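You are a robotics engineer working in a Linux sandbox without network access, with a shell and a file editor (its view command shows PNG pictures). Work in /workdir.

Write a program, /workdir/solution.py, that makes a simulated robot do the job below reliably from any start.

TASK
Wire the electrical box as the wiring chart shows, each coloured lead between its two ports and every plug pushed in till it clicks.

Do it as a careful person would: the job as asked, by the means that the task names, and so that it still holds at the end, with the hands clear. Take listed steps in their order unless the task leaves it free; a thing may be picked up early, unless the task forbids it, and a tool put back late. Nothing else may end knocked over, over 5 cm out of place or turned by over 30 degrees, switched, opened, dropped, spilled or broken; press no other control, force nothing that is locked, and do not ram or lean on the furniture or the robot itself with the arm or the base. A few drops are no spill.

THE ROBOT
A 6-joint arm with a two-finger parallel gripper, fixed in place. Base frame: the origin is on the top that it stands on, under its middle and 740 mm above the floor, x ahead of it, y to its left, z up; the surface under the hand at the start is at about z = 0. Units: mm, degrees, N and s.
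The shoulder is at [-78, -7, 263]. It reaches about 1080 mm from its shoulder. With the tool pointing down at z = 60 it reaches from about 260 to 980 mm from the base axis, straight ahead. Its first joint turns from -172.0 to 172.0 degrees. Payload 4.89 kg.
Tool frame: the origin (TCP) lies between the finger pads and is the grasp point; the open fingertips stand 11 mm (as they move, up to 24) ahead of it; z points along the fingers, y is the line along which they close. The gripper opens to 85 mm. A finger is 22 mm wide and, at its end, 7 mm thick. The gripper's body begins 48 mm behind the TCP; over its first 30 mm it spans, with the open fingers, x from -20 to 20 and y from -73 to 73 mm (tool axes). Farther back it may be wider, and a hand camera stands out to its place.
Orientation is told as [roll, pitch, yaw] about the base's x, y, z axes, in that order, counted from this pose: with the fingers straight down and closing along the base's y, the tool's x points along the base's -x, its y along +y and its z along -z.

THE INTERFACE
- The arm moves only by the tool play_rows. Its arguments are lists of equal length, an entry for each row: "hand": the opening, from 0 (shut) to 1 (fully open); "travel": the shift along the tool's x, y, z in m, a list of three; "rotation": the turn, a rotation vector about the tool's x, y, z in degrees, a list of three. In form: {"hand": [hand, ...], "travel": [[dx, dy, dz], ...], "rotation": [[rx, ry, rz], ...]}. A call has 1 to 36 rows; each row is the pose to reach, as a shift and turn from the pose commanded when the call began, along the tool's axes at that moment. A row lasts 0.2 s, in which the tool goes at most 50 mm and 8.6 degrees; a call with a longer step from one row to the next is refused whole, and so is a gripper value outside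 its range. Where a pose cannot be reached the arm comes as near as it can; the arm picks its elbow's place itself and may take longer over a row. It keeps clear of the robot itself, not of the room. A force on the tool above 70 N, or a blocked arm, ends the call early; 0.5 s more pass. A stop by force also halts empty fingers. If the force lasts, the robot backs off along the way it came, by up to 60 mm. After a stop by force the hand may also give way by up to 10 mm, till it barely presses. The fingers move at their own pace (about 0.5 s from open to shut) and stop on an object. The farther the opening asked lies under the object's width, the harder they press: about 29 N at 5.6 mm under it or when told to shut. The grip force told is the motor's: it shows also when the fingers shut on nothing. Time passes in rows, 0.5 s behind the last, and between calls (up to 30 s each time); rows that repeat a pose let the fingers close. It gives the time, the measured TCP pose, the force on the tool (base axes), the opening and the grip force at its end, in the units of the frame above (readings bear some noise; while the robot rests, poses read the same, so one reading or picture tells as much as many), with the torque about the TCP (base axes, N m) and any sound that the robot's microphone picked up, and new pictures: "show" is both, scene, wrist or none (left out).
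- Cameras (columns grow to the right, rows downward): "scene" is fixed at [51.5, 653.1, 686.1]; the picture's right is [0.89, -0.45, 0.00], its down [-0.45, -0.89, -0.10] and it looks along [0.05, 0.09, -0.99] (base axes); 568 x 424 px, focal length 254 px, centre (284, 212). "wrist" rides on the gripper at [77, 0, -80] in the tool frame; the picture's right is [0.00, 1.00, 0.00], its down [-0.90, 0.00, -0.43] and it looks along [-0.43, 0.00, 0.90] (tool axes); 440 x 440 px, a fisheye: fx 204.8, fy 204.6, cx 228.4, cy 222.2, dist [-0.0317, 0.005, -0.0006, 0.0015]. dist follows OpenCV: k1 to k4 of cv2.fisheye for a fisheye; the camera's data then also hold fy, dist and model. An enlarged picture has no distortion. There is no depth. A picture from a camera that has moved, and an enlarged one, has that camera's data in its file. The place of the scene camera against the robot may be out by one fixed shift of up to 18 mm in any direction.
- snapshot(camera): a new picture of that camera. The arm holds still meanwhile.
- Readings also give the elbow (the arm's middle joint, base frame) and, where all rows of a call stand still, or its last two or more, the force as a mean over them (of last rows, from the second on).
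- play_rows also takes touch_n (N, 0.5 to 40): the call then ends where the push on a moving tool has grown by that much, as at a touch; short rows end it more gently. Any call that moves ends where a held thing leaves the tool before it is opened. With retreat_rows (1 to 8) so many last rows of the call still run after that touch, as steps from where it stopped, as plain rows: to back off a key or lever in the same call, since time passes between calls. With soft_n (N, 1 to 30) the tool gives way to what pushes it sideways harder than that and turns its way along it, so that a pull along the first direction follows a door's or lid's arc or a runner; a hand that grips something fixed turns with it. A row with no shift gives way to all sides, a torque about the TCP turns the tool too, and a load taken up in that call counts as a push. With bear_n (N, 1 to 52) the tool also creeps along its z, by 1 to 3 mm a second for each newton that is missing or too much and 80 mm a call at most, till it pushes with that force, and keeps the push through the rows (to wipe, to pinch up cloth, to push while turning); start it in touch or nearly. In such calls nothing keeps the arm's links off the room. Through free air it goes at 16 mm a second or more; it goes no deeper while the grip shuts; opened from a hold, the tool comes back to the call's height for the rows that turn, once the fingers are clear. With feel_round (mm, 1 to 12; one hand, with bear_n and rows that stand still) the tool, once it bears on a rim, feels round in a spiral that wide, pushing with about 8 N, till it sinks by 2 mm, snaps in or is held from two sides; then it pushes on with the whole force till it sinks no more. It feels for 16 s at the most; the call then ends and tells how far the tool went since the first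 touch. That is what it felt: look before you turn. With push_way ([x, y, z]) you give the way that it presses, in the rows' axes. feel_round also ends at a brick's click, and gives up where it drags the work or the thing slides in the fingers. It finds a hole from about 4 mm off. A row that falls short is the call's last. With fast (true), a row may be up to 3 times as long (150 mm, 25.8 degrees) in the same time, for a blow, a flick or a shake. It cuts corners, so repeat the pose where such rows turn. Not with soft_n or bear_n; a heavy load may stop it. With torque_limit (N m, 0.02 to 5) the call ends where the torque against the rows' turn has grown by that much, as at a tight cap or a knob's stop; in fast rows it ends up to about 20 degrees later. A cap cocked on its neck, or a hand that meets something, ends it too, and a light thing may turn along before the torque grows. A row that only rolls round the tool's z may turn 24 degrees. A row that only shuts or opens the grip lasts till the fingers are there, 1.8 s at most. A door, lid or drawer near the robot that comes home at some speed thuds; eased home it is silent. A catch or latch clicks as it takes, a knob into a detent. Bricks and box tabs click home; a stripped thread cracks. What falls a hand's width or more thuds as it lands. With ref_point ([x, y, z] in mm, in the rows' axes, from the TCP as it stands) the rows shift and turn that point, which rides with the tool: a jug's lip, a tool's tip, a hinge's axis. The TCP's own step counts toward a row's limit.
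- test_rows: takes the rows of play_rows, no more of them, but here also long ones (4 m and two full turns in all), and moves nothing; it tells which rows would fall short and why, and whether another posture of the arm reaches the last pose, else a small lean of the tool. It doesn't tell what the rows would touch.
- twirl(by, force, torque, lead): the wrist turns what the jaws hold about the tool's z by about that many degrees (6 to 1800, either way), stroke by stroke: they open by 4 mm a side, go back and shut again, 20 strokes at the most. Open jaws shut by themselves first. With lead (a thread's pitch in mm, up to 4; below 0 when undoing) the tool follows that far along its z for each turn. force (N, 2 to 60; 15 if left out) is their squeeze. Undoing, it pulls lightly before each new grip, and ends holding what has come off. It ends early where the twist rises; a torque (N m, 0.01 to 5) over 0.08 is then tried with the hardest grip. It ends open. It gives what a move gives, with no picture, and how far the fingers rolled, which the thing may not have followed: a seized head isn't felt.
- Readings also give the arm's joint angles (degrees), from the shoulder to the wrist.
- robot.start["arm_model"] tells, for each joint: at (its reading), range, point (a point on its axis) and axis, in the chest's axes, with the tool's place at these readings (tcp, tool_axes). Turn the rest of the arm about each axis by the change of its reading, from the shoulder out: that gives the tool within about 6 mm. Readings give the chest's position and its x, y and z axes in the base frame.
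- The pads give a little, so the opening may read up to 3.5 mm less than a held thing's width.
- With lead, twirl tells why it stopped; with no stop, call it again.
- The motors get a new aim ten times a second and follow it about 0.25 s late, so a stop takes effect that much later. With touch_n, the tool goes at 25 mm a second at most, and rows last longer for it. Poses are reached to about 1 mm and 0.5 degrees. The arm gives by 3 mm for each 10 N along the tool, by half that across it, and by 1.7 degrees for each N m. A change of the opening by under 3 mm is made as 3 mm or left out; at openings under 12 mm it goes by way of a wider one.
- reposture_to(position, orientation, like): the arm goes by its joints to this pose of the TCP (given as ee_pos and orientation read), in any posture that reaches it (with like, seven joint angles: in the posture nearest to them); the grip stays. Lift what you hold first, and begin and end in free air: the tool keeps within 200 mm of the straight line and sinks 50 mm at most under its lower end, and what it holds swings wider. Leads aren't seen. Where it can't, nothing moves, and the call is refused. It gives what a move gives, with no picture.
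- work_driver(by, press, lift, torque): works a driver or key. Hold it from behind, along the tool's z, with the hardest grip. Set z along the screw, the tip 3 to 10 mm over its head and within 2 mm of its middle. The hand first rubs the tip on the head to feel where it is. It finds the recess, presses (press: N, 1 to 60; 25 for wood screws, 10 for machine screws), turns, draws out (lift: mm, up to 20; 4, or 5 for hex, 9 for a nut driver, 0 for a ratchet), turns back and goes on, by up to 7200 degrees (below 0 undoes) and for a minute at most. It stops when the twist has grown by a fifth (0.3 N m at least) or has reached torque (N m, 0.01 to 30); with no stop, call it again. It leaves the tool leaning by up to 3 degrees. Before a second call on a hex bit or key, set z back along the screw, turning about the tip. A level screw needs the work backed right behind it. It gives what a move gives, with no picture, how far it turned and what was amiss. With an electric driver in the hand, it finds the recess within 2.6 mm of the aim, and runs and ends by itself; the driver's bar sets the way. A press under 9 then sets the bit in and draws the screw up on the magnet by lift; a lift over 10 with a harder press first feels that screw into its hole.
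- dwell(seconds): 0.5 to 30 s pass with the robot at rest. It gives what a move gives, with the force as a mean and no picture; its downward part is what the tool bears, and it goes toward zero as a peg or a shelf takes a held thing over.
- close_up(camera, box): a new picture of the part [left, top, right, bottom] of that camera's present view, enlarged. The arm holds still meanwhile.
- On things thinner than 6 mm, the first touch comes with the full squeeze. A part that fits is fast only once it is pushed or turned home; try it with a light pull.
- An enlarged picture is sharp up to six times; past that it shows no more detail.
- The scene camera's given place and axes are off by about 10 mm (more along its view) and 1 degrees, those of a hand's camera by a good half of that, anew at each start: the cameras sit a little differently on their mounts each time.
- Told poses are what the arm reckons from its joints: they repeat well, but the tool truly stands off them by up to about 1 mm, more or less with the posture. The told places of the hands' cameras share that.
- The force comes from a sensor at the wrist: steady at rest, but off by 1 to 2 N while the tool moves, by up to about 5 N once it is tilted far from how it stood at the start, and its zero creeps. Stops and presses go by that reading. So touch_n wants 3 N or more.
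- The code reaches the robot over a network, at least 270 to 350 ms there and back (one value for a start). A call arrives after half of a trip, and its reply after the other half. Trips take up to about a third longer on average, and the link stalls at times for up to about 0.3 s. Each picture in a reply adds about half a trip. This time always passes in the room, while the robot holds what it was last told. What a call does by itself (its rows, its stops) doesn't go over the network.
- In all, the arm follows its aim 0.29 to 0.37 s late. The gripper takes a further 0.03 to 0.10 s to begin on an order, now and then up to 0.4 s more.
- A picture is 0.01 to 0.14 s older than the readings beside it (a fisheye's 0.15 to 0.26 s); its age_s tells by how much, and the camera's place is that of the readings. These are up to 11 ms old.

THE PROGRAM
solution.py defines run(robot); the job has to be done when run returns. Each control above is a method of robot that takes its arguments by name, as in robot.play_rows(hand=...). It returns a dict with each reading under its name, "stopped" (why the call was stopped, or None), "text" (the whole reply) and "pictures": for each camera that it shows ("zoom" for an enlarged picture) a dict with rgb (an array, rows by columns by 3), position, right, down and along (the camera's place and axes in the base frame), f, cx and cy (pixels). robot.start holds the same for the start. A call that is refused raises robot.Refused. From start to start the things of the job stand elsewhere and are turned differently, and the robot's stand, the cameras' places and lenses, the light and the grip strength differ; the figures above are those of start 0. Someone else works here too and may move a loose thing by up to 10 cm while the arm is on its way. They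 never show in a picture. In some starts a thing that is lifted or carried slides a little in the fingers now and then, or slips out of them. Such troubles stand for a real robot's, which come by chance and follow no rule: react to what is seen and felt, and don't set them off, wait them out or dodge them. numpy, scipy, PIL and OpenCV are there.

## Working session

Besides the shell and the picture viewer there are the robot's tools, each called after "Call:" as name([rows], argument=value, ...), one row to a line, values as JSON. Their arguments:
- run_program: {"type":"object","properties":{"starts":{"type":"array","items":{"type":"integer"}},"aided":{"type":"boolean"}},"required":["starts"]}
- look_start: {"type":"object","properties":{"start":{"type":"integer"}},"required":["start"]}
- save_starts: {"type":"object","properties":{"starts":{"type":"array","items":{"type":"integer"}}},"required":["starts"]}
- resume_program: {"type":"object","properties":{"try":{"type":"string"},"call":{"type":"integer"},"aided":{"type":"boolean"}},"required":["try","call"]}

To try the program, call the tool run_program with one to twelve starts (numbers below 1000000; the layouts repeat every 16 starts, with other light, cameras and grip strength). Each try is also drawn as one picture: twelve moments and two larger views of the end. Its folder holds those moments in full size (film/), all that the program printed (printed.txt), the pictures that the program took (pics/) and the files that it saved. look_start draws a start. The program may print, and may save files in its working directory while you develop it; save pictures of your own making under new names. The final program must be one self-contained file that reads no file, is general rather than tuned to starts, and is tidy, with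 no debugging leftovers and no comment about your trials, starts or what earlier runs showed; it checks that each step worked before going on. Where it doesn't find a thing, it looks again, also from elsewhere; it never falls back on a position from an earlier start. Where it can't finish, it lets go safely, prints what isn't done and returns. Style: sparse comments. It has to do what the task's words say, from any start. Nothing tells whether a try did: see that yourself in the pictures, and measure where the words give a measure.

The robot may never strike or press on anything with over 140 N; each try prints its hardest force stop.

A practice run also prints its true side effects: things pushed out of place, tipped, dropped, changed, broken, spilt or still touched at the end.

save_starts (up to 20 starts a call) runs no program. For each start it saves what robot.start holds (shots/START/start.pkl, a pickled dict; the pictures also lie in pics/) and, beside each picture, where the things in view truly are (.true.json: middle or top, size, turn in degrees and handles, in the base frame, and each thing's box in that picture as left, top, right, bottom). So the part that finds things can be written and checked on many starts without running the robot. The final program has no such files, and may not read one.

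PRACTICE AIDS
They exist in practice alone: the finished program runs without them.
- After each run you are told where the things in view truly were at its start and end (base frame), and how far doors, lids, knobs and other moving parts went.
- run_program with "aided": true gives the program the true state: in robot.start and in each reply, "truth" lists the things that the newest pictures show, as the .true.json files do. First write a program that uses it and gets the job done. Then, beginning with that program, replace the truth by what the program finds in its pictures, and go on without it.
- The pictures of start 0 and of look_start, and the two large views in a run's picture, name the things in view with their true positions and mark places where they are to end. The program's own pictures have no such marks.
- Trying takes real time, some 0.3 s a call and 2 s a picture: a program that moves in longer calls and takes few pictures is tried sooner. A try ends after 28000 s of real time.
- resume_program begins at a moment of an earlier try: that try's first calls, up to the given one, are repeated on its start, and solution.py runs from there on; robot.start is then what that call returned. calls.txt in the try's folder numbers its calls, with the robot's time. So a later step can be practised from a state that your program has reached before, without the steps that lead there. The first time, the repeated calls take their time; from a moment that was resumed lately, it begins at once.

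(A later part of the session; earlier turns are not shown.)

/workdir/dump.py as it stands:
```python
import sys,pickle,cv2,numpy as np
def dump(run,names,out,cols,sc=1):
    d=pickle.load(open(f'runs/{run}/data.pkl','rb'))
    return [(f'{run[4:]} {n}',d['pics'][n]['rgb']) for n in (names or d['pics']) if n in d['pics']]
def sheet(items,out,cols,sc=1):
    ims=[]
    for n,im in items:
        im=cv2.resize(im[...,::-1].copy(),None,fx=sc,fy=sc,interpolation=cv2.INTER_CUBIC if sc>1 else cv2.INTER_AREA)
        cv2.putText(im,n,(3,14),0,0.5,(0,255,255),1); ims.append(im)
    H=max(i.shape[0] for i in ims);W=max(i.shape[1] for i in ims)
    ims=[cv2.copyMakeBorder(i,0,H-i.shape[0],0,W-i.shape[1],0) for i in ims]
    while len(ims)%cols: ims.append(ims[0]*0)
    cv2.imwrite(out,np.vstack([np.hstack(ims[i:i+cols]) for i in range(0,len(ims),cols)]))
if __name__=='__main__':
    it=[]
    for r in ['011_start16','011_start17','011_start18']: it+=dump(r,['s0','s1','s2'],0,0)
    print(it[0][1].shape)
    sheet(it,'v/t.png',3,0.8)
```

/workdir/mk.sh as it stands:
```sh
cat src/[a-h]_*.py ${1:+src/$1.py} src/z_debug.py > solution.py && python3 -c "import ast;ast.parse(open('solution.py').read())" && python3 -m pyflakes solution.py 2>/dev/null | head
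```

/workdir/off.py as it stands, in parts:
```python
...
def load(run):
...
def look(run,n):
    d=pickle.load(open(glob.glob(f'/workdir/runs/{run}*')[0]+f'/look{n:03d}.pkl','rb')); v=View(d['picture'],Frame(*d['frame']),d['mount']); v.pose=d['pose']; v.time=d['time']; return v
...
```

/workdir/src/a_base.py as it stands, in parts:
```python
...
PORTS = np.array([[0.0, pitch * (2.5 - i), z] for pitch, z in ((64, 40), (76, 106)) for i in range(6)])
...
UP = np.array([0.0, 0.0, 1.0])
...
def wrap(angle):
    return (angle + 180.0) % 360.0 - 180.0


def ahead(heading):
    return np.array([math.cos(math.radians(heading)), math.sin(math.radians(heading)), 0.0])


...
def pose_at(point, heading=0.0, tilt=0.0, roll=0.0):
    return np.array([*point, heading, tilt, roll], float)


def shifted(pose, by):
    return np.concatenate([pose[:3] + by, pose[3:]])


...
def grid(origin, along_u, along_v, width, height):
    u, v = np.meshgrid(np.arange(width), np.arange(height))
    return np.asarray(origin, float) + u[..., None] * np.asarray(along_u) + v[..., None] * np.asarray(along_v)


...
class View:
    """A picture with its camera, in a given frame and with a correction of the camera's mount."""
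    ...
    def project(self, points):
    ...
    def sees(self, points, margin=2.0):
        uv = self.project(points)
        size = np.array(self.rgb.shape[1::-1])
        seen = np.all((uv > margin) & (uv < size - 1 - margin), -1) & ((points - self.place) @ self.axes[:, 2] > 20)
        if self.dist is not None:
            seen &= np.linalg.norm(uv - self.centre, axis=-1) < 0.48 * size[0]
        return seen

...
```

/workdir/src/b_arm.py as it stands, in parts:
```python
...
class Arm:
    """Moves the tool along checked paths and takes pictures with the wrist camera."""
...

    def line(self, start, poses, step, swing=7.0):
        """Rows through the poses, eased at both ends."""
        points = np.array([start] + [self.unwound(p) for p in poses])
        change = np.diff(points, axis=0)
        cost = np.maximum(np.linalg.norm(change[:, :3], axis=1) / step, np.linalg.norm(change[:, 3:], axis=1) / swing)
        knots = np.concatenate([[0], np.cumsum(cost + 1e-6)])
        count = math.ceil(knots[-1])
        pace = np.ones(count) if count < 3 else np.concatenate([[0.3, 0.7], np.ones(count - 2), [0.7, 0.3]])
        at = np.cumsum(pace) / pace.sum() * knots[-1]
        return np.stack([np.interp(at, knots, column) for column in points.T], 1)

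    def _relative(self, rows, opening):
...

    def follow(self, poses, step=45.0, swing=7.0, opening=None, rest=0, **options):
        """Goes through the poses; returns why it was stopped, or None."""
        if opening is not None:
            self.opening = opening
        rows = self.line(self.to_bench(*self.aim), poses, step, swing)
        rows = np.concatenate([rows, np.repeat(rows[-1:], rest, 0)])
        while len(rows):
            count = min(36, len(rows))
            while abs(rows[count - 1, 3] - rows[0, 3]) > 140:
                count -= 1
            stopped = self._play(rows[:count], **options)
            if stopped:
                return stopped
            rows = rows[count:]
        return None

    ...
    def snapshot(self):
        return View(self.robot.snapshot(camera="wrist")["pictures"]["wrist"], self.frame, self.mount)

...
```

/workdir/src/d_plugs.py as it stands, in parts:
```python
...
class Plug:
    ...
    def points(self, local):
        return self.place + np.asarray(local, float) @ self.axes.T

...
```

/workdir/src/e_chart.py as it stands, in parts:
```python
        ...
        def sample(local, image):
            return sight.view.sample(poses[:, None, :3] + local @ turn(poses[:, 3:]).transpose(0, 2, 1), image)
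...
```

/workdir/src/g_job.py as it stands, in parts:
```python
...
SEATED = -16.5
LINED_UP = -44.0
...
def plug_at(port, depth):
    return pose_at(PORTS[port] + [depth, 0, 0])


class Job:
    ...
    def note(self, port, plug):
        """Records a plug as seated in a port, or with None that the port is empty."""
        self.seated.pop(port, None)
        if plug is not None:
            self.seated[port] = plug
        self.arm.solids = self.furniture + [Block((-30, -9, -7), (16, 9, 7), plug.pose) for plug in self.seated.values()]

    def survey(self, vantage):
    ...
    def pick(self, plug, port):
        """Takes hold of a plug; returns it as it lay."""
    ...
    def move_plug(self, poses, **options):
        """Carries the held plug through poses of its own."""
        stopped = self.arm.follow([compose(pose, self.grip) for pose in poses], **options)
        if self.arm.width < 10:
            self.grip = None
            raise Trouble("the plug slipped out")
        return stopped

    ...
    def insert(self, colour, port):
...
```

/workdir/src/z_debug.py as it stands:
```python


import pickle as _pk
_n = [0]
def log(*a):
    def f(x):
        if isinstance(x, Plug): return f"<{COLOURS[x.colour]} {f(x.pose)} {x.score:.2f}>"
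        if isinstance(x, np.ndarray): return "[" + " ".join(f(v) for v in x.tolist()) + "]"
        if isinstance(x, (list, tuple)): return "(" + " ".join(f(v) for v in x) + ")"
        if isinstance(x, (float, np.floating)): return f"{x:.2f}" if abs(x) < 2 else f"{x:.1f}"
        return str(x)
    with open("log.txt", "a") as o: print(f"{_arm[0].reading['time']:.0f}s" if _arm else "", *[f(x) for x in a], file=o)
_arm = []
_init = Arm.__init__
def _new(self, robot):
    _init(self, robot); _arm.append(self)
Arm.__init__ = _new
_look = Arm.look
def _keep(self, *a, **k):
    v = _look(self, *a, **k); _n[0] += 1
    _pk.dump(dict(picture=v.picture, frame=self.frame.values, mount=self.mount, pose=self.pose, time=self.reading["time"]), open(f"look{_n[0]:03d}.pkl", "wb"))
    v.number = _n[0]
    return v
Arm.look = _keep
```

View /workdir/runs/015_start18/film.png

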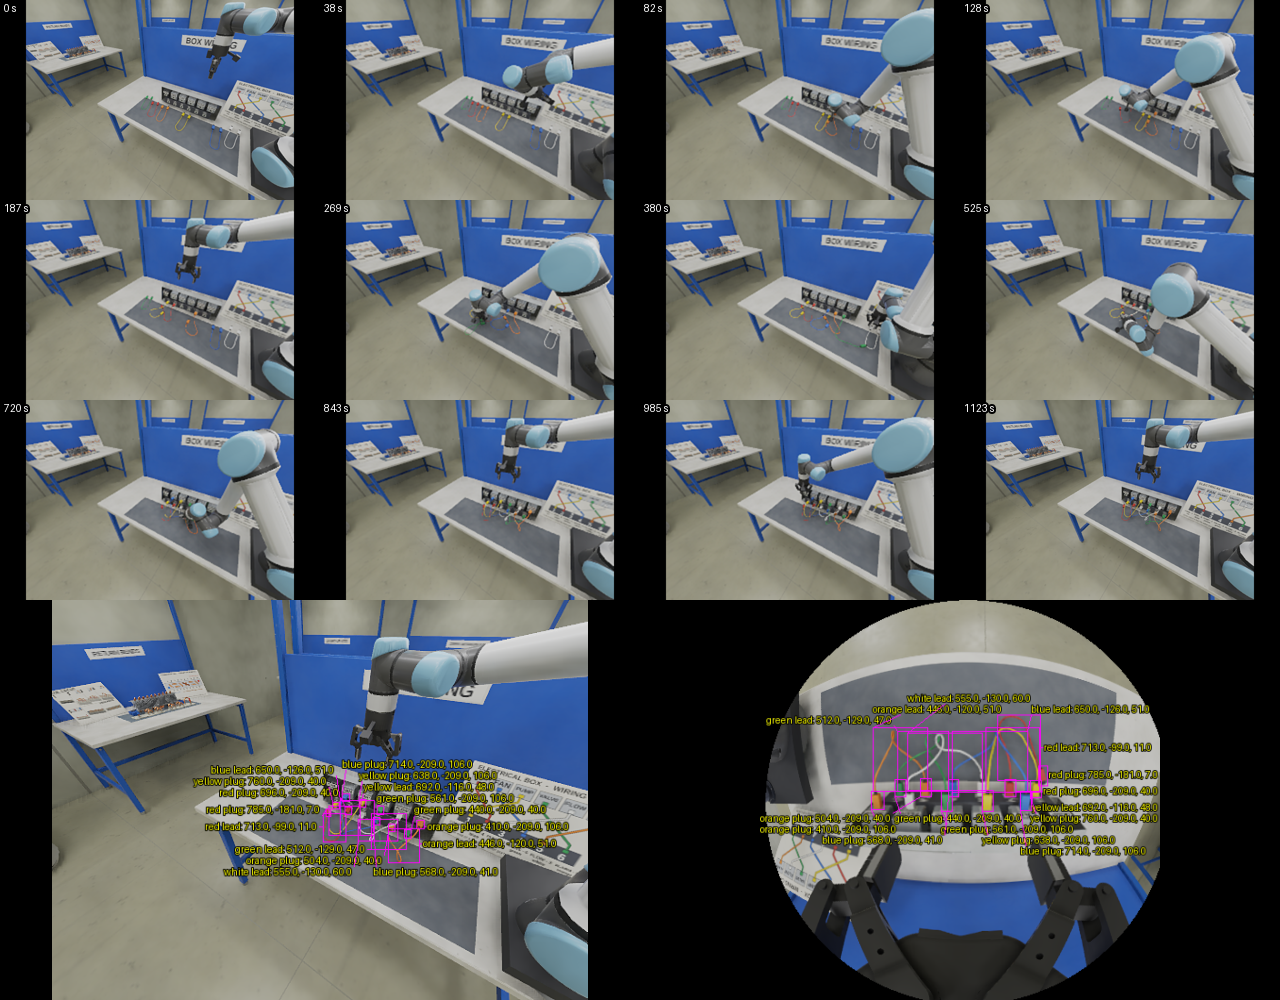

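```bash
cd /workdir && grep -v -E "costs|survey" runs/015_start18/log.txt | cut -c1-200 | awk '$1+0>=675 && $1+0<800'; echo; grep -E "TROUBLE|next|seated|grasp|width" runs/015_start16/log.txt | cut -c1-150 | awk '$1+0<900' | grep -v width
```

```text
675s examine 105 <red [-58.6 192.4 7.0 34.4 0.00 0.00] 1.16>
679s grasp 106 <red [-58.7 192.2 7.2 34.4 0.45 0.03] 0.54> 0.55 4.6 (0 15 -20) -13 1.50
686s width 18.9 [-0.14 0.00 0.03 -0.06 -0.09 0.14] [-0.71 0.53 -0.62]
686s TROUBLE there is no way to carry the plug
703s next <orange [-71.2 -31.2 7.0 37.5 0.00 0.00] 0.73> 11
709s examine 110 <orange [-71.9 -31.1 7.0 35.3 0.00 0.00] 0.81>
714s grasp 111 <orange [-72.1 -31.0 6.9 35.3 0.61 0.29] 0.51> 0.55 4.5 (0 35 0) -1.50 5.2
720s width 18.1 [0.34 0.45 0.54 -0.05 0.10 0.08] [0.62 1.66 -0.52]
720s carry [-75.0 -34.2 32.0 35.3 0.00 0.00] [-89.5 -50.5 97.0 35.3 0.00 0.00] [-120.0 -190.0 146.0 0.00 0.00 0.00] [-79.0 -190.0 121.0 0.00 0.00 0.00] [-44.0 -190.0 106.0 0.00 0.00 0.00]
725s held 112 [1.16 0.11 -0.00 0.84 0.36 -0.23] (0.49 0.49 0.49) 18.1
730s push stopped in row 10: the force on the tool changed by as much as was asked; the commanded pose now lies on the row's line, as far along as the tool got -20.1 [0.90 1.00 -0.90] 
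732s press -15.7 [-18.3 1.18 0.62] heard: snap
737s seated 113 11 [0.97 0.55 0.14 0.16 -0.19 0.00] 0.49
741s next <red [-57.3 192.3 7.0 31.1 0.00 0.00] 0.92> 6
747s examine 117 <red [-57.8 192.2 7.0 30.9 0.00 0.00] 1.21>
751s grasp 118 <red [-57.8 192.2 7.1 31.0 0.47 0.43] 0.54> 0.55 4.6 (0 15 -20) -13 1.50
757s width 18.9 [-0.31 0.22 -0.07 0.00 0.03 -0.05] [-0.23 0.83 -0.33]
757s TROUBLE there is no way to carry the plug
775s next <red [-57.6 192.5 7.0 28.6 0.00 0.00] 0.93> 6
781s examine 122 <red [-57.6 192.6 7.0 28.5 0.00 0.00] 1.20>
785s grasp 123 <red [-57.7 192.4 7.4 28.5 0.38 -0.11] 0.54> 0.55 4.6 (0 15 -20) -13 1.50
791s width 0.00 [-0.82 -0.03 1.13 0.25 -0.31 0.12] [-0.81 -0.18 2.3]
791s TROUBLE the fingers did not close on the plug alone
799s next <red [-43.3 184.1 7.0 25.2 0.00 0.00] 0.89> 6

41s next <blue [-85.7 -142.1 7.0 -7.8 0.00 0.00] 1.00> 3
52s grasp 15 <blue [-85.6 -142.2 6.5 -8.1 0.95 -0.20] 0.46> 0.47 0.07 (0 35 0) -1.50 1.50
82s seated 17 3 [2.3 0.12 -0.15 0.07 -0.75 0.00] 0.49
86s next <green [-32.9 216.9 7.0 8.5 0.00 0.00] 0.97> 5
98s grasp 22 <green [-32.5 217.2 7.1 7.7 0.29 -0.17] 0.49> 0.50 0.07 (0 35 0) -1.50 1.50
130s seated 24 5 [2.8 -0.13 -0.60 0.09 -1.09 0.00] 0.46
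134s next <white [-148.3 -240.2 7.0 -8.1 0.00 0.00] 1.09> 2
145s grasp 29 <white [-148.4 -240.2 6.8 -8.0 0.56 0.04] 0.52> 0.51 0.07 (0 35 0) -1.50 1.50
177s seated 31 2 [1.40 0.38 -0.10 -0.13 -0.57 0.00] 0.61
181s next <red [-184.7 180.2 7.0 27.6 0.00 0.00] 0.89> 1
193s grasp 36 <red [-185.3 180.8 6.8 27.9 0.60 0.02] 0.49> 0.50 0.07 (0 35 0) -1.50 1.50
223s seated 38 1 [1.19 0.23 0.63 0.19 -0.62 0.00] 0.53
227s next <yellow [-44.7 -97.7 7.0 -11.7 0.00 0.00] 1.09> 0
238s grasp 43 <yellow [-45.4 -97.3 6.7 -11.4 0.78 0.02] 0.55> 0.58 0.08 (0 35 0) -1.50 1.50
267s seated 45 0 [0.96 0.06 0.49 0.07 0.09 0.00] 0.48
271s next <orange [-45.8 62.6 7.0 2.6 0.00 0.00] 0.99> 4
289s grasp 50 <orange [-46.5 62.6 7.3 3.0 0.46 0.29] 0.53> 0.54 5.8 (180 -30 -10) -13 5.2
319s next <orange [-187.7 12.3 7.0 12.9 0.00 0.00] 0.89> 4
331s grasp 55 <orange [-204.1 -8.8 8.6 -37.5 1.61 -1.63] 0.44> 0.44 7.4 (0 -30 -10) 13 5.2
358s next <orange [-179.6 20.0 7.0 8.6 0.00 0.00] 0.84> 4
368s grasp 60 <orange [-180.0 19.9 9.1 7.3 0.91 15.9] 0.52> 0.48 0.61 (0 35 0) -1.50 5.2
401s seated 63 4 [1.37 0.43 0.38 0.07 0.44 0.00] 0.43
405s next <red [-212.6 62.7 7.0 -174.7 0.00 0.00] 0.90> 6
423s grasp 68 <red [-213.3 62.4 7.2 -173.5 -0.81 -0.45] 0.48> 0.49 3.1 (180 15 0) 0 1.50
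454s next <red [-153.0 69.1 7.0 -25.5 0.00 0.00] 0.89> 6
464s grasp 73 <red [-153.3 68.9 11.9 -24.0 -9.8 19.2] 0.44> 0.44 0.73 (0 35 0) -1.50 5.2
470s TROUBLE the fingers did not close on the plug alone
477s next <orange [-221.5 -152.9 7.0 -56.7 0.00 0.00] 0.90> 11
488s grasp 78 <orange [-219.5 -154.2 7.7 -55.4 -3.0 -4.9] 0.31> 0.26 0.16 (0 35 0) -1.50 1.50
494s TROUBLE the fingers did not close on the plug alone
503s next <green [-241.4 -232.5 7.0 -105.3 0.00 0.00] 0.77> 9
519s grasp 83 <green [-241.6 -231.7 6.9 -106.9 -0.58 0.47] 0.41> 0.30 3.1 (180 15 0) 0 1.50
547s next <green [-147.3 -230.0 7.0 -44.0 0.00 0.00] 0.95> 9
558s grasp 88 <green [-147.6 -229.7 7.1 -43.7 0.33 1.16] 0.43> 0.43 0.08 (0 35 0) -1.50 1.50
585s seated 90 9 [1.94 0.32 -0.44 0.40 -0.99 0.00] 0.47
588s next <red [-153.7 66.0 7.0 -13.7 0.00 0.00] 0.85> 6
598s grasp 95 <red [-154.2 66.1 11.4 -12.3 -7.0 19.9] 0.48> 0.51 0.84 (0 35 0) -1.50 5.2
647s TROUBLE the plug slipped out
654s next <white [-72.1 -82.2 7.0 -30.5 0.00 0.00] 0.75> 10
670s TROUBLE the plug has been moved
682s next <red [-76.3 191.1 7.0 -27.1 0.00 0.00] 0.60> 6
693s grasp 110 <red [-73.5 177.1 13.1 -96.4 8.2 -3.6] 0.38> 0.34 6.2 (0 -30 20) 13 5.2
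700s TROUBLE the fingers did not close on the plug alone
709s next <red [-77.8 190.9 7.0 -55.9 0.00 0.00] 0.57> 6
720s grasp 115 <red [-65.0 186.1 10.5 -84.8 1.67 82.6] 0.52> 0.53 4.2 (0 15 10) 0 5.2
726s TROUBLE there is no way to carry the plug
744s next <red [-87.7 205.4 7.0 -33.8 0.00 0.00] 0.78> 6
755s TROUBLE the plug has been moved
763s next <red [-88.0 205.8 7.0 -33.1 0.00 0.00] 0.76> 6
774s TROUBLE the plug has been moved
782s next <orange [-213.9 -150.2 7.0 -76.0 0.00 0.00] 0.95> 11
792s grasp 130 <orange [-214.4 -147.3 15.6 -75.9 -16.1 -12.5] 0.27> 0.47 0.07 (0 35 0) -1.50 1.50
840s seated 135 11 [0.83 0.28 0.77 0.24 0.71 0.00] 0.41
844s next <white [-72.1 -82.5 7.0 -31.8 0.00 0.00] 0.90> 10
854s grasp 140 <white [-72.4 -82.3 7.2 -31.6 0.16 0.03] 0.57> 0.60 3.0 (0 41 0) -6 5.2
880s seated 142 10 [1.22 0.38 0.24 0.08 -0.46 0.00] 0.60
884s next <red [-87.8 205.8 7.0 -33.4 0.00 0.00] 0.77> 6
894s grasp 147 <red [-88.4 205.5 13.7 -31.0 -4.6 -2.9] 0.28> 0.24 0.80 (0 35 0) -1.50 5.2
899s TROUBLE the fingers did not close on the plug alone
```

View /workdir/runs/015_start16/film.png

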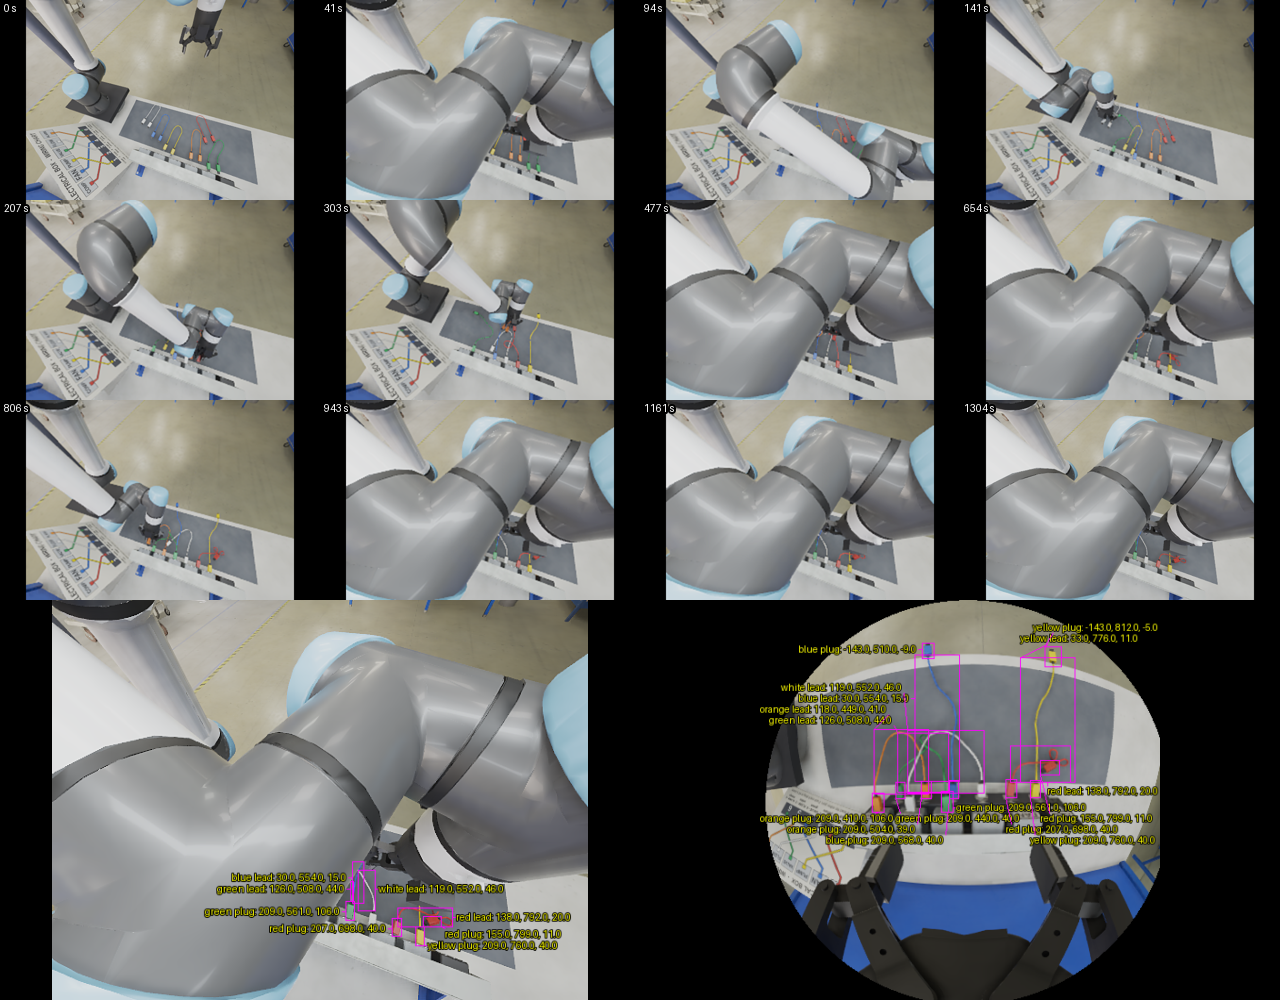

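```bash
cd /workdir && cat > sv.py <<'E'
"""python3 sv.py run first count  -> rectified survey maps"""
from off import *
from dump import sheet
import re,sys
def surveys(run):
    out=[]
    for l in open(glob.glob(f'/workdir/runs/{run}*')[0]+'/log.txt'):
        m=re.match(r'(\d+)s survey (\d+)',l)
        if m: out.append((int(m[1]),int(m[2])))
    return out
def mosaic(run,n,sc=0.6,ylim=440):
    P=grid([40,ylim,3],[0,-1/sc,0],[-1/sc,0,0],int(2*ylim*sc),int(440*sc))
    im=np.zeros(P.shape,np.uint8)
    for k in (0,2,1):
        v=look(run,n+k); s=v.sees(P)
        if k==1: s&=np.abs(P[...,1])<165
        im[s]=v.sample(P)[s]
    return im
if __name__=='__main__':
    run=sys.argv[1]; S=surveys(run)
    idx=eval(sys.argv[2]) if len(sys.argv)>2 else range(len(S))
    sc=float(sys.argv[3]) if len(sys.argv)>3 else 0.5
    sheet([(f'{k}: {S[k][0]}s',mosaic(run,S[k][1],sc)) for k in idx if k<len(S)],'v/t.png',int(1400/(880*sc)),1)
E
python3 sv.py 015_start16 "range(15)"
```

```text
(no output)
```

View /workdir/v/t.png

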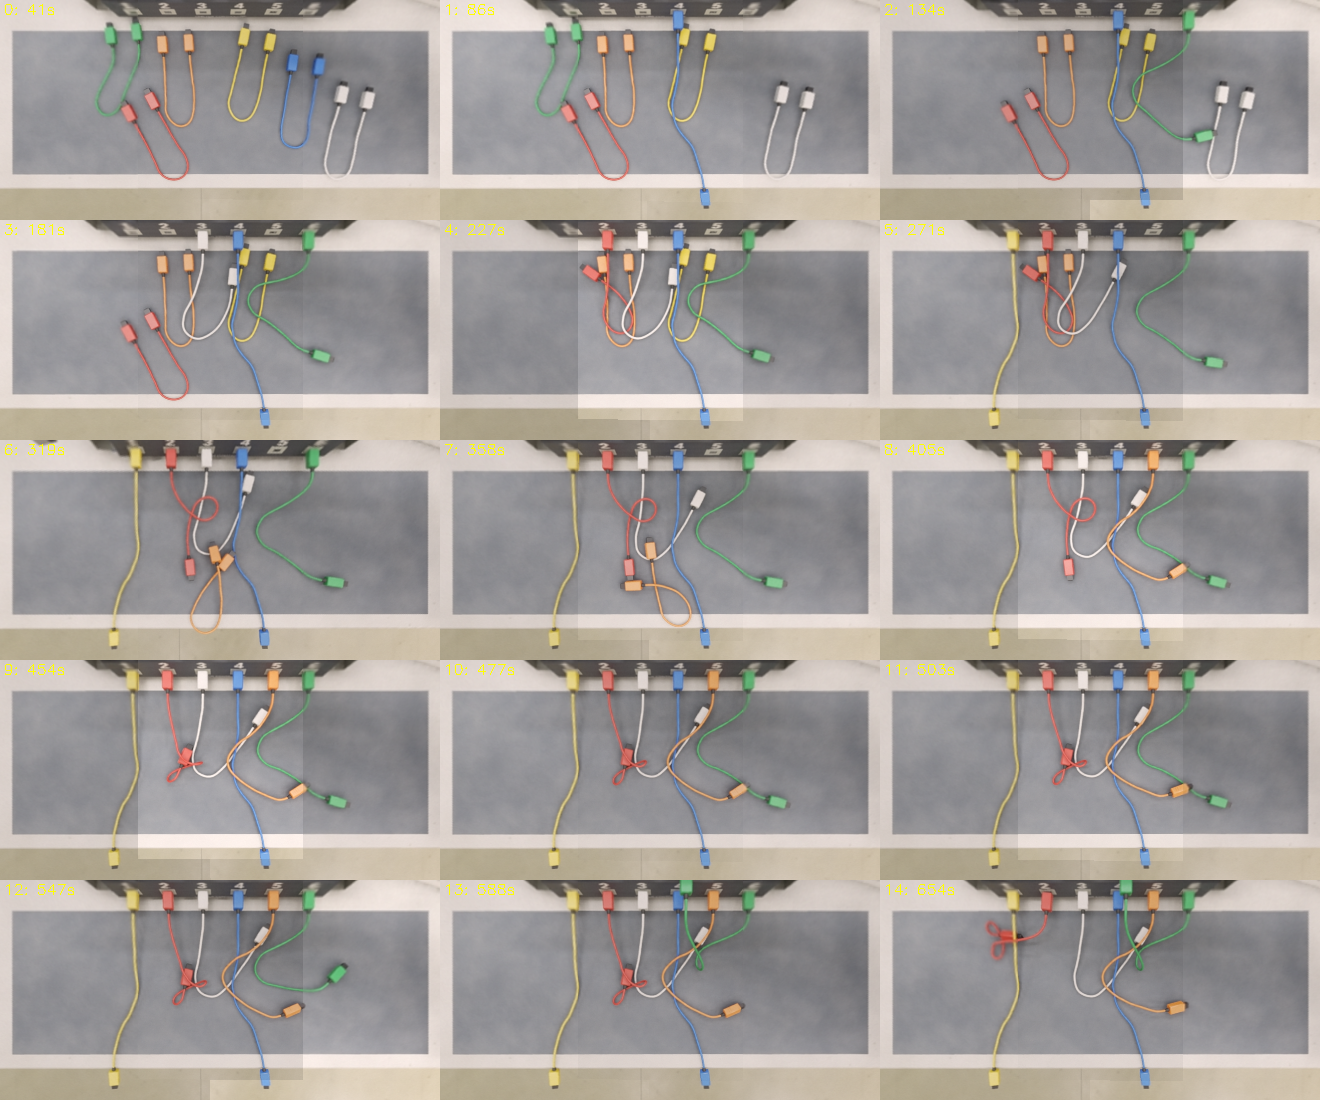

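```bash
cd /workdir && python3 sv.py 015_start18 "range(15)"; grep carry runs/015_start16/log.txt | head -6 | cut -c1-260 | sed 's/ 0.00//g'; python3 - <<'E'
import pickle
s=pickle.load(open('shots/0/start.pkl','rb'))
print(s['arm_model']['range'])
E
```

```text
58s carry [-85.6 -142.2 52.0 -8.1] [-110.0 -142.2 400.0 -8.1] [-120.0 -132.0 400.0] [-170.0 -132.0 210.0] [-104.0 -32.0 80.0] [-44.0 -32.0 40.0]
104s carry [-32.5 217.2 52.0 7.7] [-110.0 217.2 400.0 7.7] [-120.0 -160.0 400.0] [-170.0 -160.0 210.0] [-104.0 -160.0 80.0] [-44.0 -160.0 40.0]
151s carry [-148.4 -240.2 52.0 -8.0] [-148.4 -144.1 400.0 -4.8] [-120.0 25.6 400.0] [-170.0 25.6 210.0] [-104.0 32.0 80.0] [-44.0 32.0 40.0]
199s carry [-185.3 180.8 52.0 27.9] [-185.3 180.8 400.0 27.9] [-120.0 156.0 400.0] [-170.0 156.0 210.0] [-104.0 96.0 80.0] [-44.0 96.0 40.0]
244s carry [-45.4 -97.3 52.0 -11.4] [-110.0 -97.3 330.0 -11.4] [-120.0 240.0 330.0] [-170.0 240.0 210.0] [-104.0 160.0 80.0] [-44.0 160.0 40.0]
294s carry [-46.5 62.6 52.0 3.0] [-110.0 62.6 400.0 3.0] [-120.0 11.3 400.0] [-170.0 11.3 210.0] [-250.0 11.3 70.0] [-190.0 11.3 30.0]
[[-170.0, 170.0], [-95.0, 112.0], [0.0, 0.0], [2.0, 164.0], [-66.0, 273.0], [-170.0, 170.0], [-175.0, 175.0]]
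```

View /workdir/v/t.png

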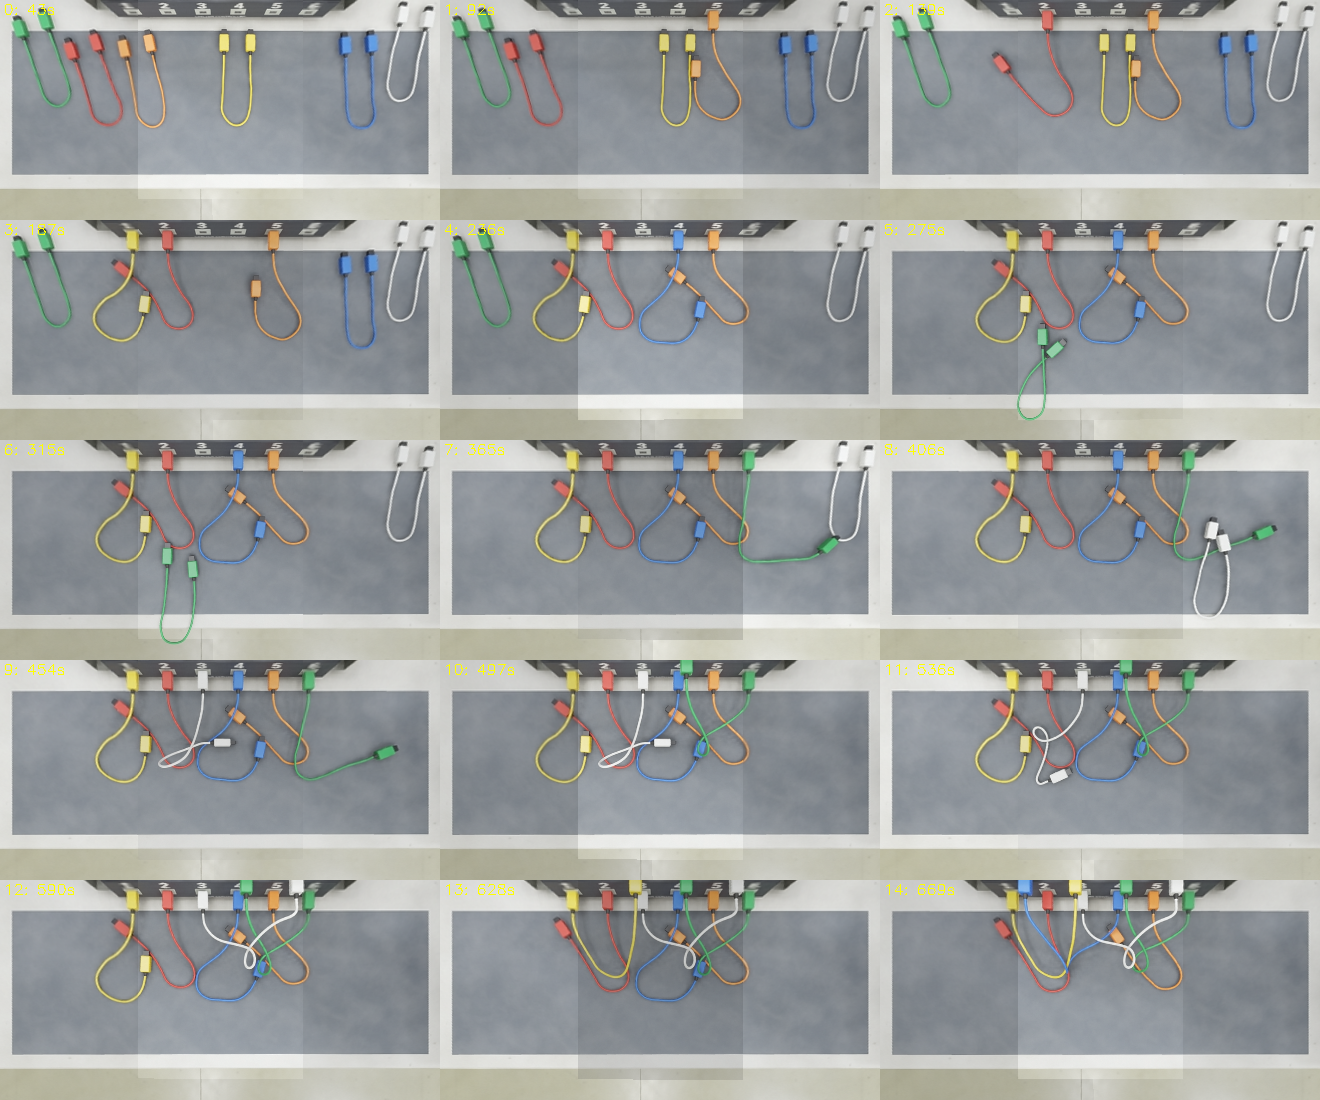

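```bash
cd /workdir && cat > src/x_hang.py <<'E'


def run(robot):
    import pickle
    arm = Arm(robot)
    job = Job(arm)
    scene = View(robot.start["pictures"]["scene"], arm.frame)
    pics = []
    def shot(name, y):
        uv = scene.project(np.array([[x, y + dy, z] for x in (-340, -60) for dy in (-120, 120) for z in (0, 400)]))
        lo, hi = uv.min(0), uv.max(0)
        c, h = (lo + hi) / 2, (hi - lo).max() / 2
        H, W = scene.rgb.shape[:2]
        h = min(h, H / 2 - 1)
        c = np.clip(c, h, [W - h, H - h])
        r = robot.close_up(camera="scene", box=[int(c[0] - h), int(c[1] - h), int(c[0] + h), int(c[1] + h)])
        pics.append((name, r["pictures"]["zoom"]["rgb"], arm.snapshot().rgb))
        pickle.dump(pics, open("pics.pkl", "wb"))
    for colour in (4, 2):
        job.survey(0)
        plug = max([p for p in job.table.plugs if p.colour == colour], key=lambda p: p.place[1])
        port = job.wiring[colour][0]
        plug = job.held = job.pick(plug, port)
        y = PORTS[port, 1]
        job.move_plug([shifted(plug.upright, 45 * UP), pose_at((-110, plug.place[1], 400))], step=30)
        job.move_plug([pose_at((-150, y, 400))], step=30, rest=1)
        for k in range(3):
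            shot(f"{colour} hang {k}", y)
        for z in (350, 320, 290, 250, 200, 140, 80):
            job.move_plug([pose_at((-150, y, z))], step=15, rest=1)
            shot(f"{colour} z{z}", y)
        job.move_plug([plug_at(port, LINED_UP)], step=20, rest=1)
        job.insert(colour, port)
        job.note(port, Plug(colour, plug_at(port, SEATED)))
    job.survey(0)
E
sh mk.sh x_hang
```

```text
(no output)
```

Call:
run_program(starts=[16,18,22])

```text
start 16: the program crashed; ended at 119 s after 82 calls; force stops 0; side effects: none; picture: runs/016_start16/film.png
truly, at the start (base frame, mm): green lead middle [96.0, 807.0, 3.0]; green plug middle [192.0, 818.0, 7.0], turned -82.0 degrees; green plug middle [199.0, 766.0, 7.0], turned -82.0 degrees; red lead middle [-41.0, 712.0, 3.0]; red plug middle [39.0, 783.0, 7.0], turned -62.0 degrees; red plug middle [63.0, 737.0, 7.0], turned -62.0 degrees; orange lead middle [72.0, 682.0, 3.0]; orange plug middle [174.0, 715.0, 7.0], turned -86.0 degrees; orange plug middle [178.0, 663.0, 7.0], turned -86.0 degrees; yellow lead middle [83.0, 548.0, 3.0]; yellow plug middle [189.0, 553.0, 7.0], turned -102.0 degrees; yellow plug middle [179.0, 502.0, 7.0], turned -102.0 degrees; blue lead middle [32.0, 446.0, 3.0]; blue plug middle [139.0, 457.0, 7.0], turned -98.0 degrees; blue plug middle [131.0, 406.0, 7.0], turned -98.0 degrees; white lead middle [-32.0, 356.0, 3.0]
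truly, at the end (base frame, mm): green lead middle [96.0, 807.0, 3.0]; green plug middle [192.0, 818.0, 7.0], turned -82.0 degrees; green plug middle [199.0, 766.0, 7.0], turned -82.0 degrees; red lead middle [-41.0, 712.0, 3.0]; red plug middle [39.0, 783.0, 7.0], turned -62.0 degrees; red plug middle [63.0, 737.0, 7.0], turned -62.0 degrees; orange lead middle [73.0, 682.0, 3.0]; orange plug middle [174.0, 715.0, 7.0], turned -86.0 degrees; orange plug middle [178.0, 663.0, 7.0], turned -86.0 degrees; yellow lead middle [81.0, 536.0, 3.0]; yellow plug middle [188.0, 553.0, 7.0], turned -96.0 degrees; yellow plug middle [180.0, 502.0, 7.0], turned -97.0 degrees; blue lead middle [96.0, 628.0, 15.0]; blue plug middle [209.0, 568.0, 40.0], turned -90.0 degrees; blue plug middle [32.0, 542.0, 9.0], turned 174.0 degrees; white lead middle [-32.0, 356.0, 3.0]
Traceback (most recent call last):
  File "solution.py", line 1217, in run
    plug = job.held = job.pick(plug, port)
                      ~~~~~~~~^^^^^^^^^^^^
  File "solution.py", line 994, in pick
    raise Trouble("no grasp reaches the plug")
<run_path>.Trouble: no grasp reaches the plug

start 18: the program crashed; ended at 180 s after 120 calls; force stops 0; side effects: eb yellow lead a is still touched; picture: runs/016_start18/film.png
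truly, at the start (base frame, mm): green lead middle [941.0, -114.0, 3.0]; green plug middle [997.0, -206.0, 7.0], turned -163.0 degrees; green plug middle [947.0, -221.0, 7.0], turned -163.0 degrees; red lead middle [839.0, -72.0, 3.0]; red plug middle [896.0, -162.0, 7.0], turned -162.0 degrees; red plug middle [847.0, -178.0, 7.0], turned -162.0 degrees; orange lead middle [745.0, -70.0, 3.0]; orange plug middle [791.0, -167.0, 7.0], turned -168.0 degrees; orange plug middle [740.0, -177.0, 7.0], turned -168.0 degrees; yellow lead middle [567.0, -74.0, 3.0]; yellow plug middle [593.0, -178.0, 7.0], turned 180.0 degrees; yellow plug middle [541.0, -178.0, 7.0], turned 180.0 degrees; blue lead middle [321.0, -71.0, 3.0]; blue plug middle [354.0, -173.0, 7.0], turned -176.0 degrees; blue plug middle [302.0, -177.0, 7.0], turned -176.0 degrees; white lead middle [233.0, -126.0, 3.0]
truly, at the end (base frame, mm): green lead middle [941.0, -114.0, 3.0]; green plug middle [997.0, -206.0, 7.0], turned -163.0 degrees; green plug middle [947.0, -221.0, 7.0], turned -163.0 degrees; red lead middle [836.0, -73.0, 3.0]; red plug middle [896.0, -162.0, 7.0], turned -162.0 degrees; red plug middle [847.0, -178.0, 7.0], turned -162.0 degrees; orange lead middle [744.0, -71.0, 3.0]; orange plug middle [791.0, -167.0, 7.0], turned -168.0 degrees; orange plug middle [740.0, -177.0, 7.0], turned -168.0 degrees; yellow lead middle [815.0, -60.0, 13.0]; yellow plug middle [759.0, -193.0, 39.0], turned 175.0 degrees; yellow plug middle [739.0, 50.0, 7.0], turned 54.0 degrees; blue lead middle [560.0, -83.0, 9.0]; blue plug middle [568.0, -208.0, 39.0], turned -180.0 degrees; blue plug middle [444.0, -107.0, 7.0], turned 124.0 degrees; white lead middle [233.0, -126.0, 3.0]
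Traceback (most recent call last):
  File "solution.py", line 1227, in run
    job.insert(colour, port)
    ~~~~~~~~~~^^^^^^^^^^^^^^
  File "solution.py", line 1091, in insert
    raise Trouble("the plug has slid too far in the fingers")
<run_path>.Trouble: the plug has slid too far in the fingers

start 22: the program ran to its end; ended at 191 s after 129 calls; force stops 0; side effects: none; picture: runs/016_start22/film.png
truly, at the start (base frame, mm): green lead middle [309.0, 60.0, 3.0]; green plug middle [318.0, 167.0, 7.0], turned -19.0 degrees; green plug middle [367.0, 150.0, 7.0], turned -19.0 degrees; red lead middle [494.0, -37.0, 3.0]; red plug middle [425.0, 46.0, 7.0], turned 26.0 degrees; red plug middle [472.0, 68.0, 7.0], turned 26.0 degrees; orange lead middle [582.0, 17.0, 3.0]; orange plug middle [592.0, 123.0, 7.0], turned -19.0 degrees; orange plug middle [641.0, 106.0, 7.0], turned -19.0 degrees; yellow lead middle [741.0, -22.0, 3.0]; yellow plug middle [704.0, 78.0, 7.0], turned 6.0 degrees; yellow plug middle [755.0, 84.0, 7.0], turned 6.0 degrees; blue lead middle [889.0, -39.0, 3.0]; blue plug middle [825.0, 47.0, 7.0], turned 23.0 degrees; blue plug middle [873.0, 67.0, 7.0], turned 23.0 degrees; white lead middle [888.0, 58.0, 4.0]
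truly, at the end (base frame, mm): green lead middle [309.0, 60.0, 3.0]; green plug middle [318.0, 167.0, 7.0], turned -19.0 degrees; green plug middle [367.0, 150.0, 7.0], turned -19.0 degrees; red lead middle [496.0, -40.0, 3.0]; red plug middle [428.0, 39.0, 7.0], turned 25.0 degrees; red plug middle [472.0, 68.0, 7.0], turned 26.0 degrees; orange lead middle [582.0, 18.0, 3.0]; orange plug middle [593.0, 124.0, 7.0], turned -20.0 degrees; orange plug middle [642.0, 107.0, 7.0], turned -19.0 degrees; yellow lead middle [462.0, 19.0, 35.0]; yellow plug middle [490.0, 159.0, 40.0], turned 0.0 degrees; yellow plug middle [537.0, -52.0, 22.0], turned -160.0 degrees; blue lead middle [628.0, 28.0, 16.0]; blue plug middle [682.0, 159.0, 41.0], turned 0.0 degrees; blue plug middle [705.0, -68.0, 9.0], turned -100.0 degrees; white lead middle [841.0, 72.0, 3.0]
```

```bash
cd /workdir; python3 - <<'E'
import pickle
from dump import sheet
p=pickle.load(open('runs/016_start18/pics.pkl','rb'))
print(p[0][1].shape)
sheet([(n,a[:, 60:-60]) for n,a,b in p],'v/t.png',7,200/p[0][1][:,60:-60].shape[1])
sheet([(n,b[0:260,90:350]) for n,a,b in p],'v/t2.png',7,0.76)
E
tail -8 runs/016_start18/log.txt | cut -c1-200
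```

```text
(424, 568, 3)
99s held 16 [1.45 -0.54 -0.10 0.07 0.40 0.33] (0.46 0.45 0.46) 18.1
108s push stopped in row 11: the force on the tool changed by as much as was asked; the commanded pose now lies on the row's line, as far along as the tool got -18.9 [-0.80 0.00 -1.00] 
110s press -14.0 [-18.1 -0.20 -0.53] heard: snap
119s survey 17 <red [-46.6 245.1 7.0 19.5 0.00 0.00] 1.03> <red [-62.7 294.3 7.0 19.0 0.00 0.00] 1.00> <orange [-46.9 139.6 7.0 11.0 0.00 0.00] 1.11> <orange [-57.8 190.3 7.0 12.1 0.00 0.00] 1.01> <ye
126s examine 20 <yellow [-42.9 -7.3 7.0 -2.5 0.00 0.00] 1.29>
135s grasp 21 <yellow [-43.2 -7.3 7.6 -2.4 0.92 -0.23] 0.57> 0.56 4.9 (180 -30 0) -13 1.50
142s width 18.1 [-0.59 0.17 0.75 -0.01 -0.10 -0.17] [0.17 0.89 1.17]
179s held 22 [11.3 -1.14 -0.78 -4.3 -2.7 1.11] (0.58 0.58 0.58) 18.1
```

View /workdir/v/t.png

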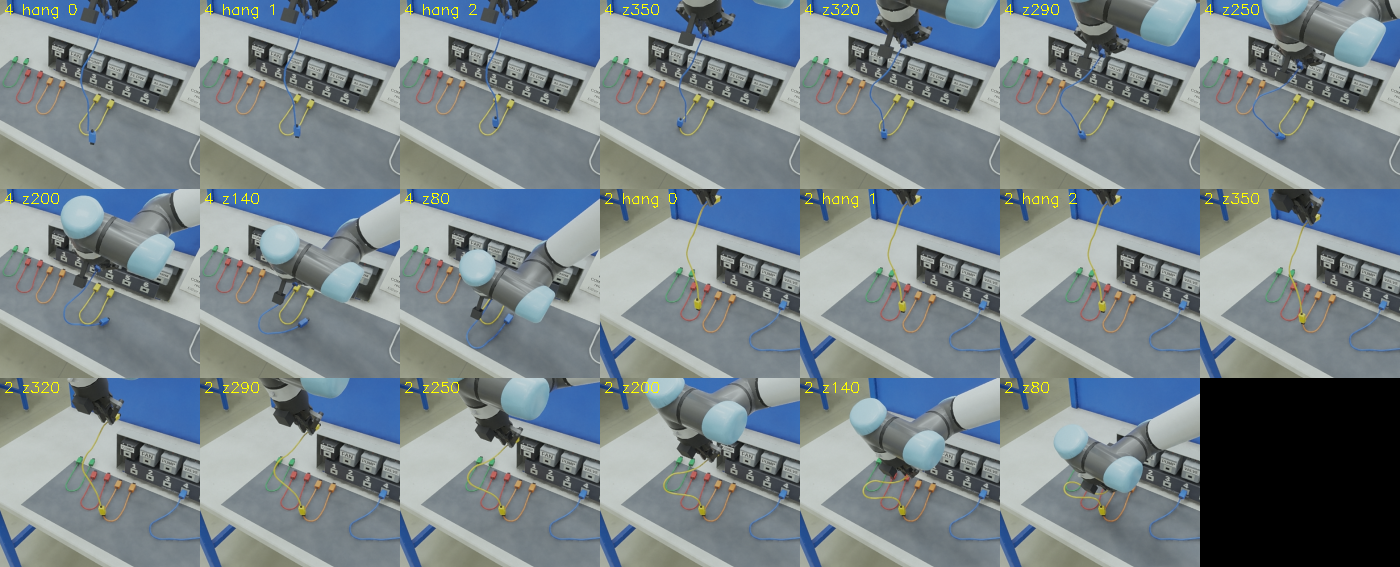

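View /workdir/v/t2.png

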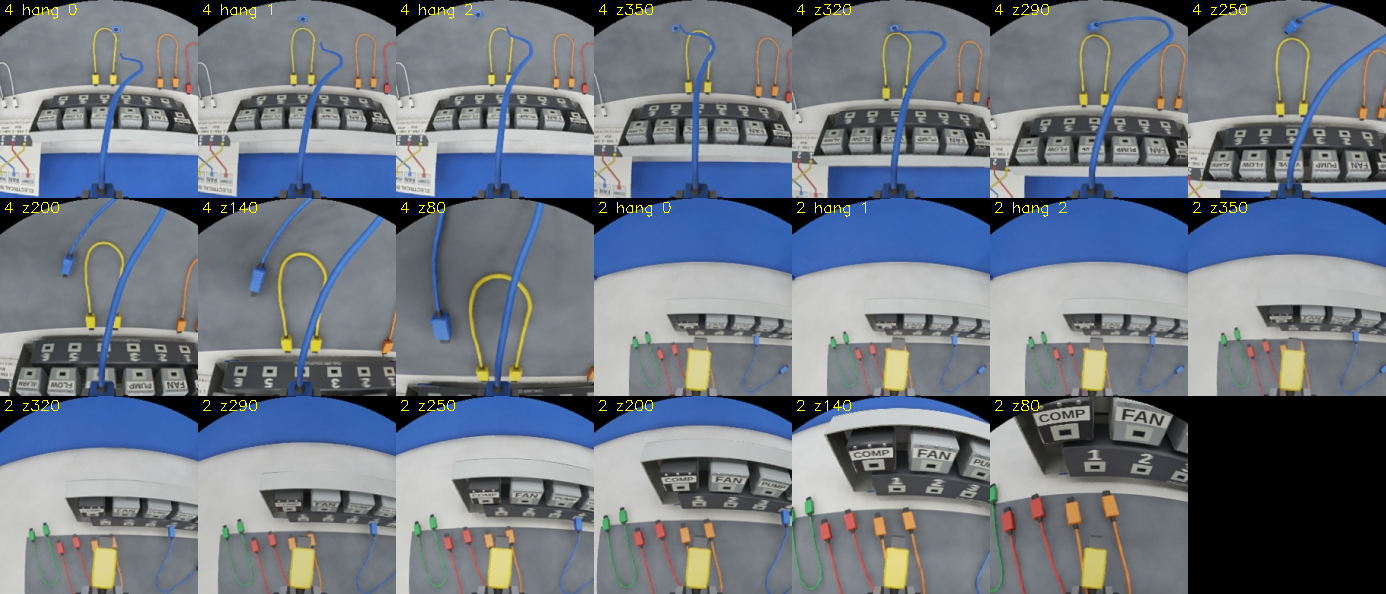

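```bash
cd /workdir && python3 - <<'E'
s=open('src/b_arm.py').read()
s=s.replace('''    def line(self, start, poses, step, swing=7.0):
        """Rows through the poses, eased at both ends."""''','''    def line(self, start, poses, step, swing=7.0, ease=3):
        """Rows through the poses; a running mean over so many rows eases the ends and the corners."""''')
s=s.replace('''        pace = np.ones(count) if count < 3 else np.concatenate([[0.3, 0.7], np.ones(count - 2), [0.7, 0.3]])
        at = np.cumsum(pace) / pace.sum() * knots[-1]
        return np.stack([np.interp(at, knots, column) for column in points.T], 1)
''','''        ease = ease if count > 2 else 1
        at = np.arange(2 - ease, count + ease) / count * knots[-1]
        return np.stack([np.convolve(np.interp(at, knots, column), np.ones(ease) / ease, "valid") for column in points.T], 1)
''')
s=s.replace("def follow(self, poses, step=45.0, swing=7.0, opening=None, rest=0, **options):","def follow(self, poses, step=45.0, ease=2, opening=None, rest=0, **options):")
s=s.replace("poses, step, swing)\n        rows = np.concatenate","poses, step, ease=ease)\n        rows = np.concatenate")
s=s.replace("swing=7.0, ease=3)","swing=7.0, ease=1)")
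open('src/b_arm.py','w').write(s)
E
cat > src/x_hang.py <<'E'


def run(robot):
    import pickle
    arm = Arm(robot)
    job = Job(arm)
    far = 1 if (arm.frame.axes.T @ -arm.frame.origin)[1] < 0 else -1
    job.survey(0)
    colour = 2
    plug = min([p for p in job.table.plugs if p.colour == colour], key=lambda p: far * p.place[1])
    plug = job.held = job.pick(plug, 2)
    y = -32.0 * far
    job.move_plug([shifted(plug.upright, 45 * UP), pose_at((-110, plug.place[1], 400))], step=30, ease=5)
    pics = []
    for mid, turned in ((250, 0), (170, 0), (250, 0.6)):
        for d in (0, 80, 160, -80):
            P = np.array([-260, y + far * d, 0])
            heading = -turned * math.degrees(math.atan2(far * d, 220))
            top = P + 45 * ahead(heading)
            end = np.array([-80, y, 0])
            job.move_plug([pose_at(top + 400 * UP, heading)], step=40, ease=5)
            job.move_plug([pose_at(top + 330 * UP, heading), pose_at(top + 0.6 * (end - top) + mid * UP, heading), pose_at(end + 70 * UP), pose_at((-44, y, 40))], step=25, ease=5, rest=1)
            r = robot.snapshot(camera="scene")
            t = r["truth"]
            t = t["things"] if isinstance(t, dict) else t
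            out = []
            for th in t:
                if th["name"].startswith("yellow plug"):
                    c = arm.frame.axes.T @ (np.array(th["centre"]) - arm.frame.origin)
                    if c[2] < 30:
                        out.append((c[0], far * (c[1] - y), c[2], far * wrap(th["yaw"] + 90 - arm.frame.values[3])))
            log("LAND", mid, turned, d, out)
            job.move_plug([pose_at((-110, y, 120)), pose_at((-170, y + far * d / 2, 300)), pose_at((-190, y + far * d / 2, 400))], step=30, ease=5)
E
sh mk.sh x_hang
```

```text
(no output)
```

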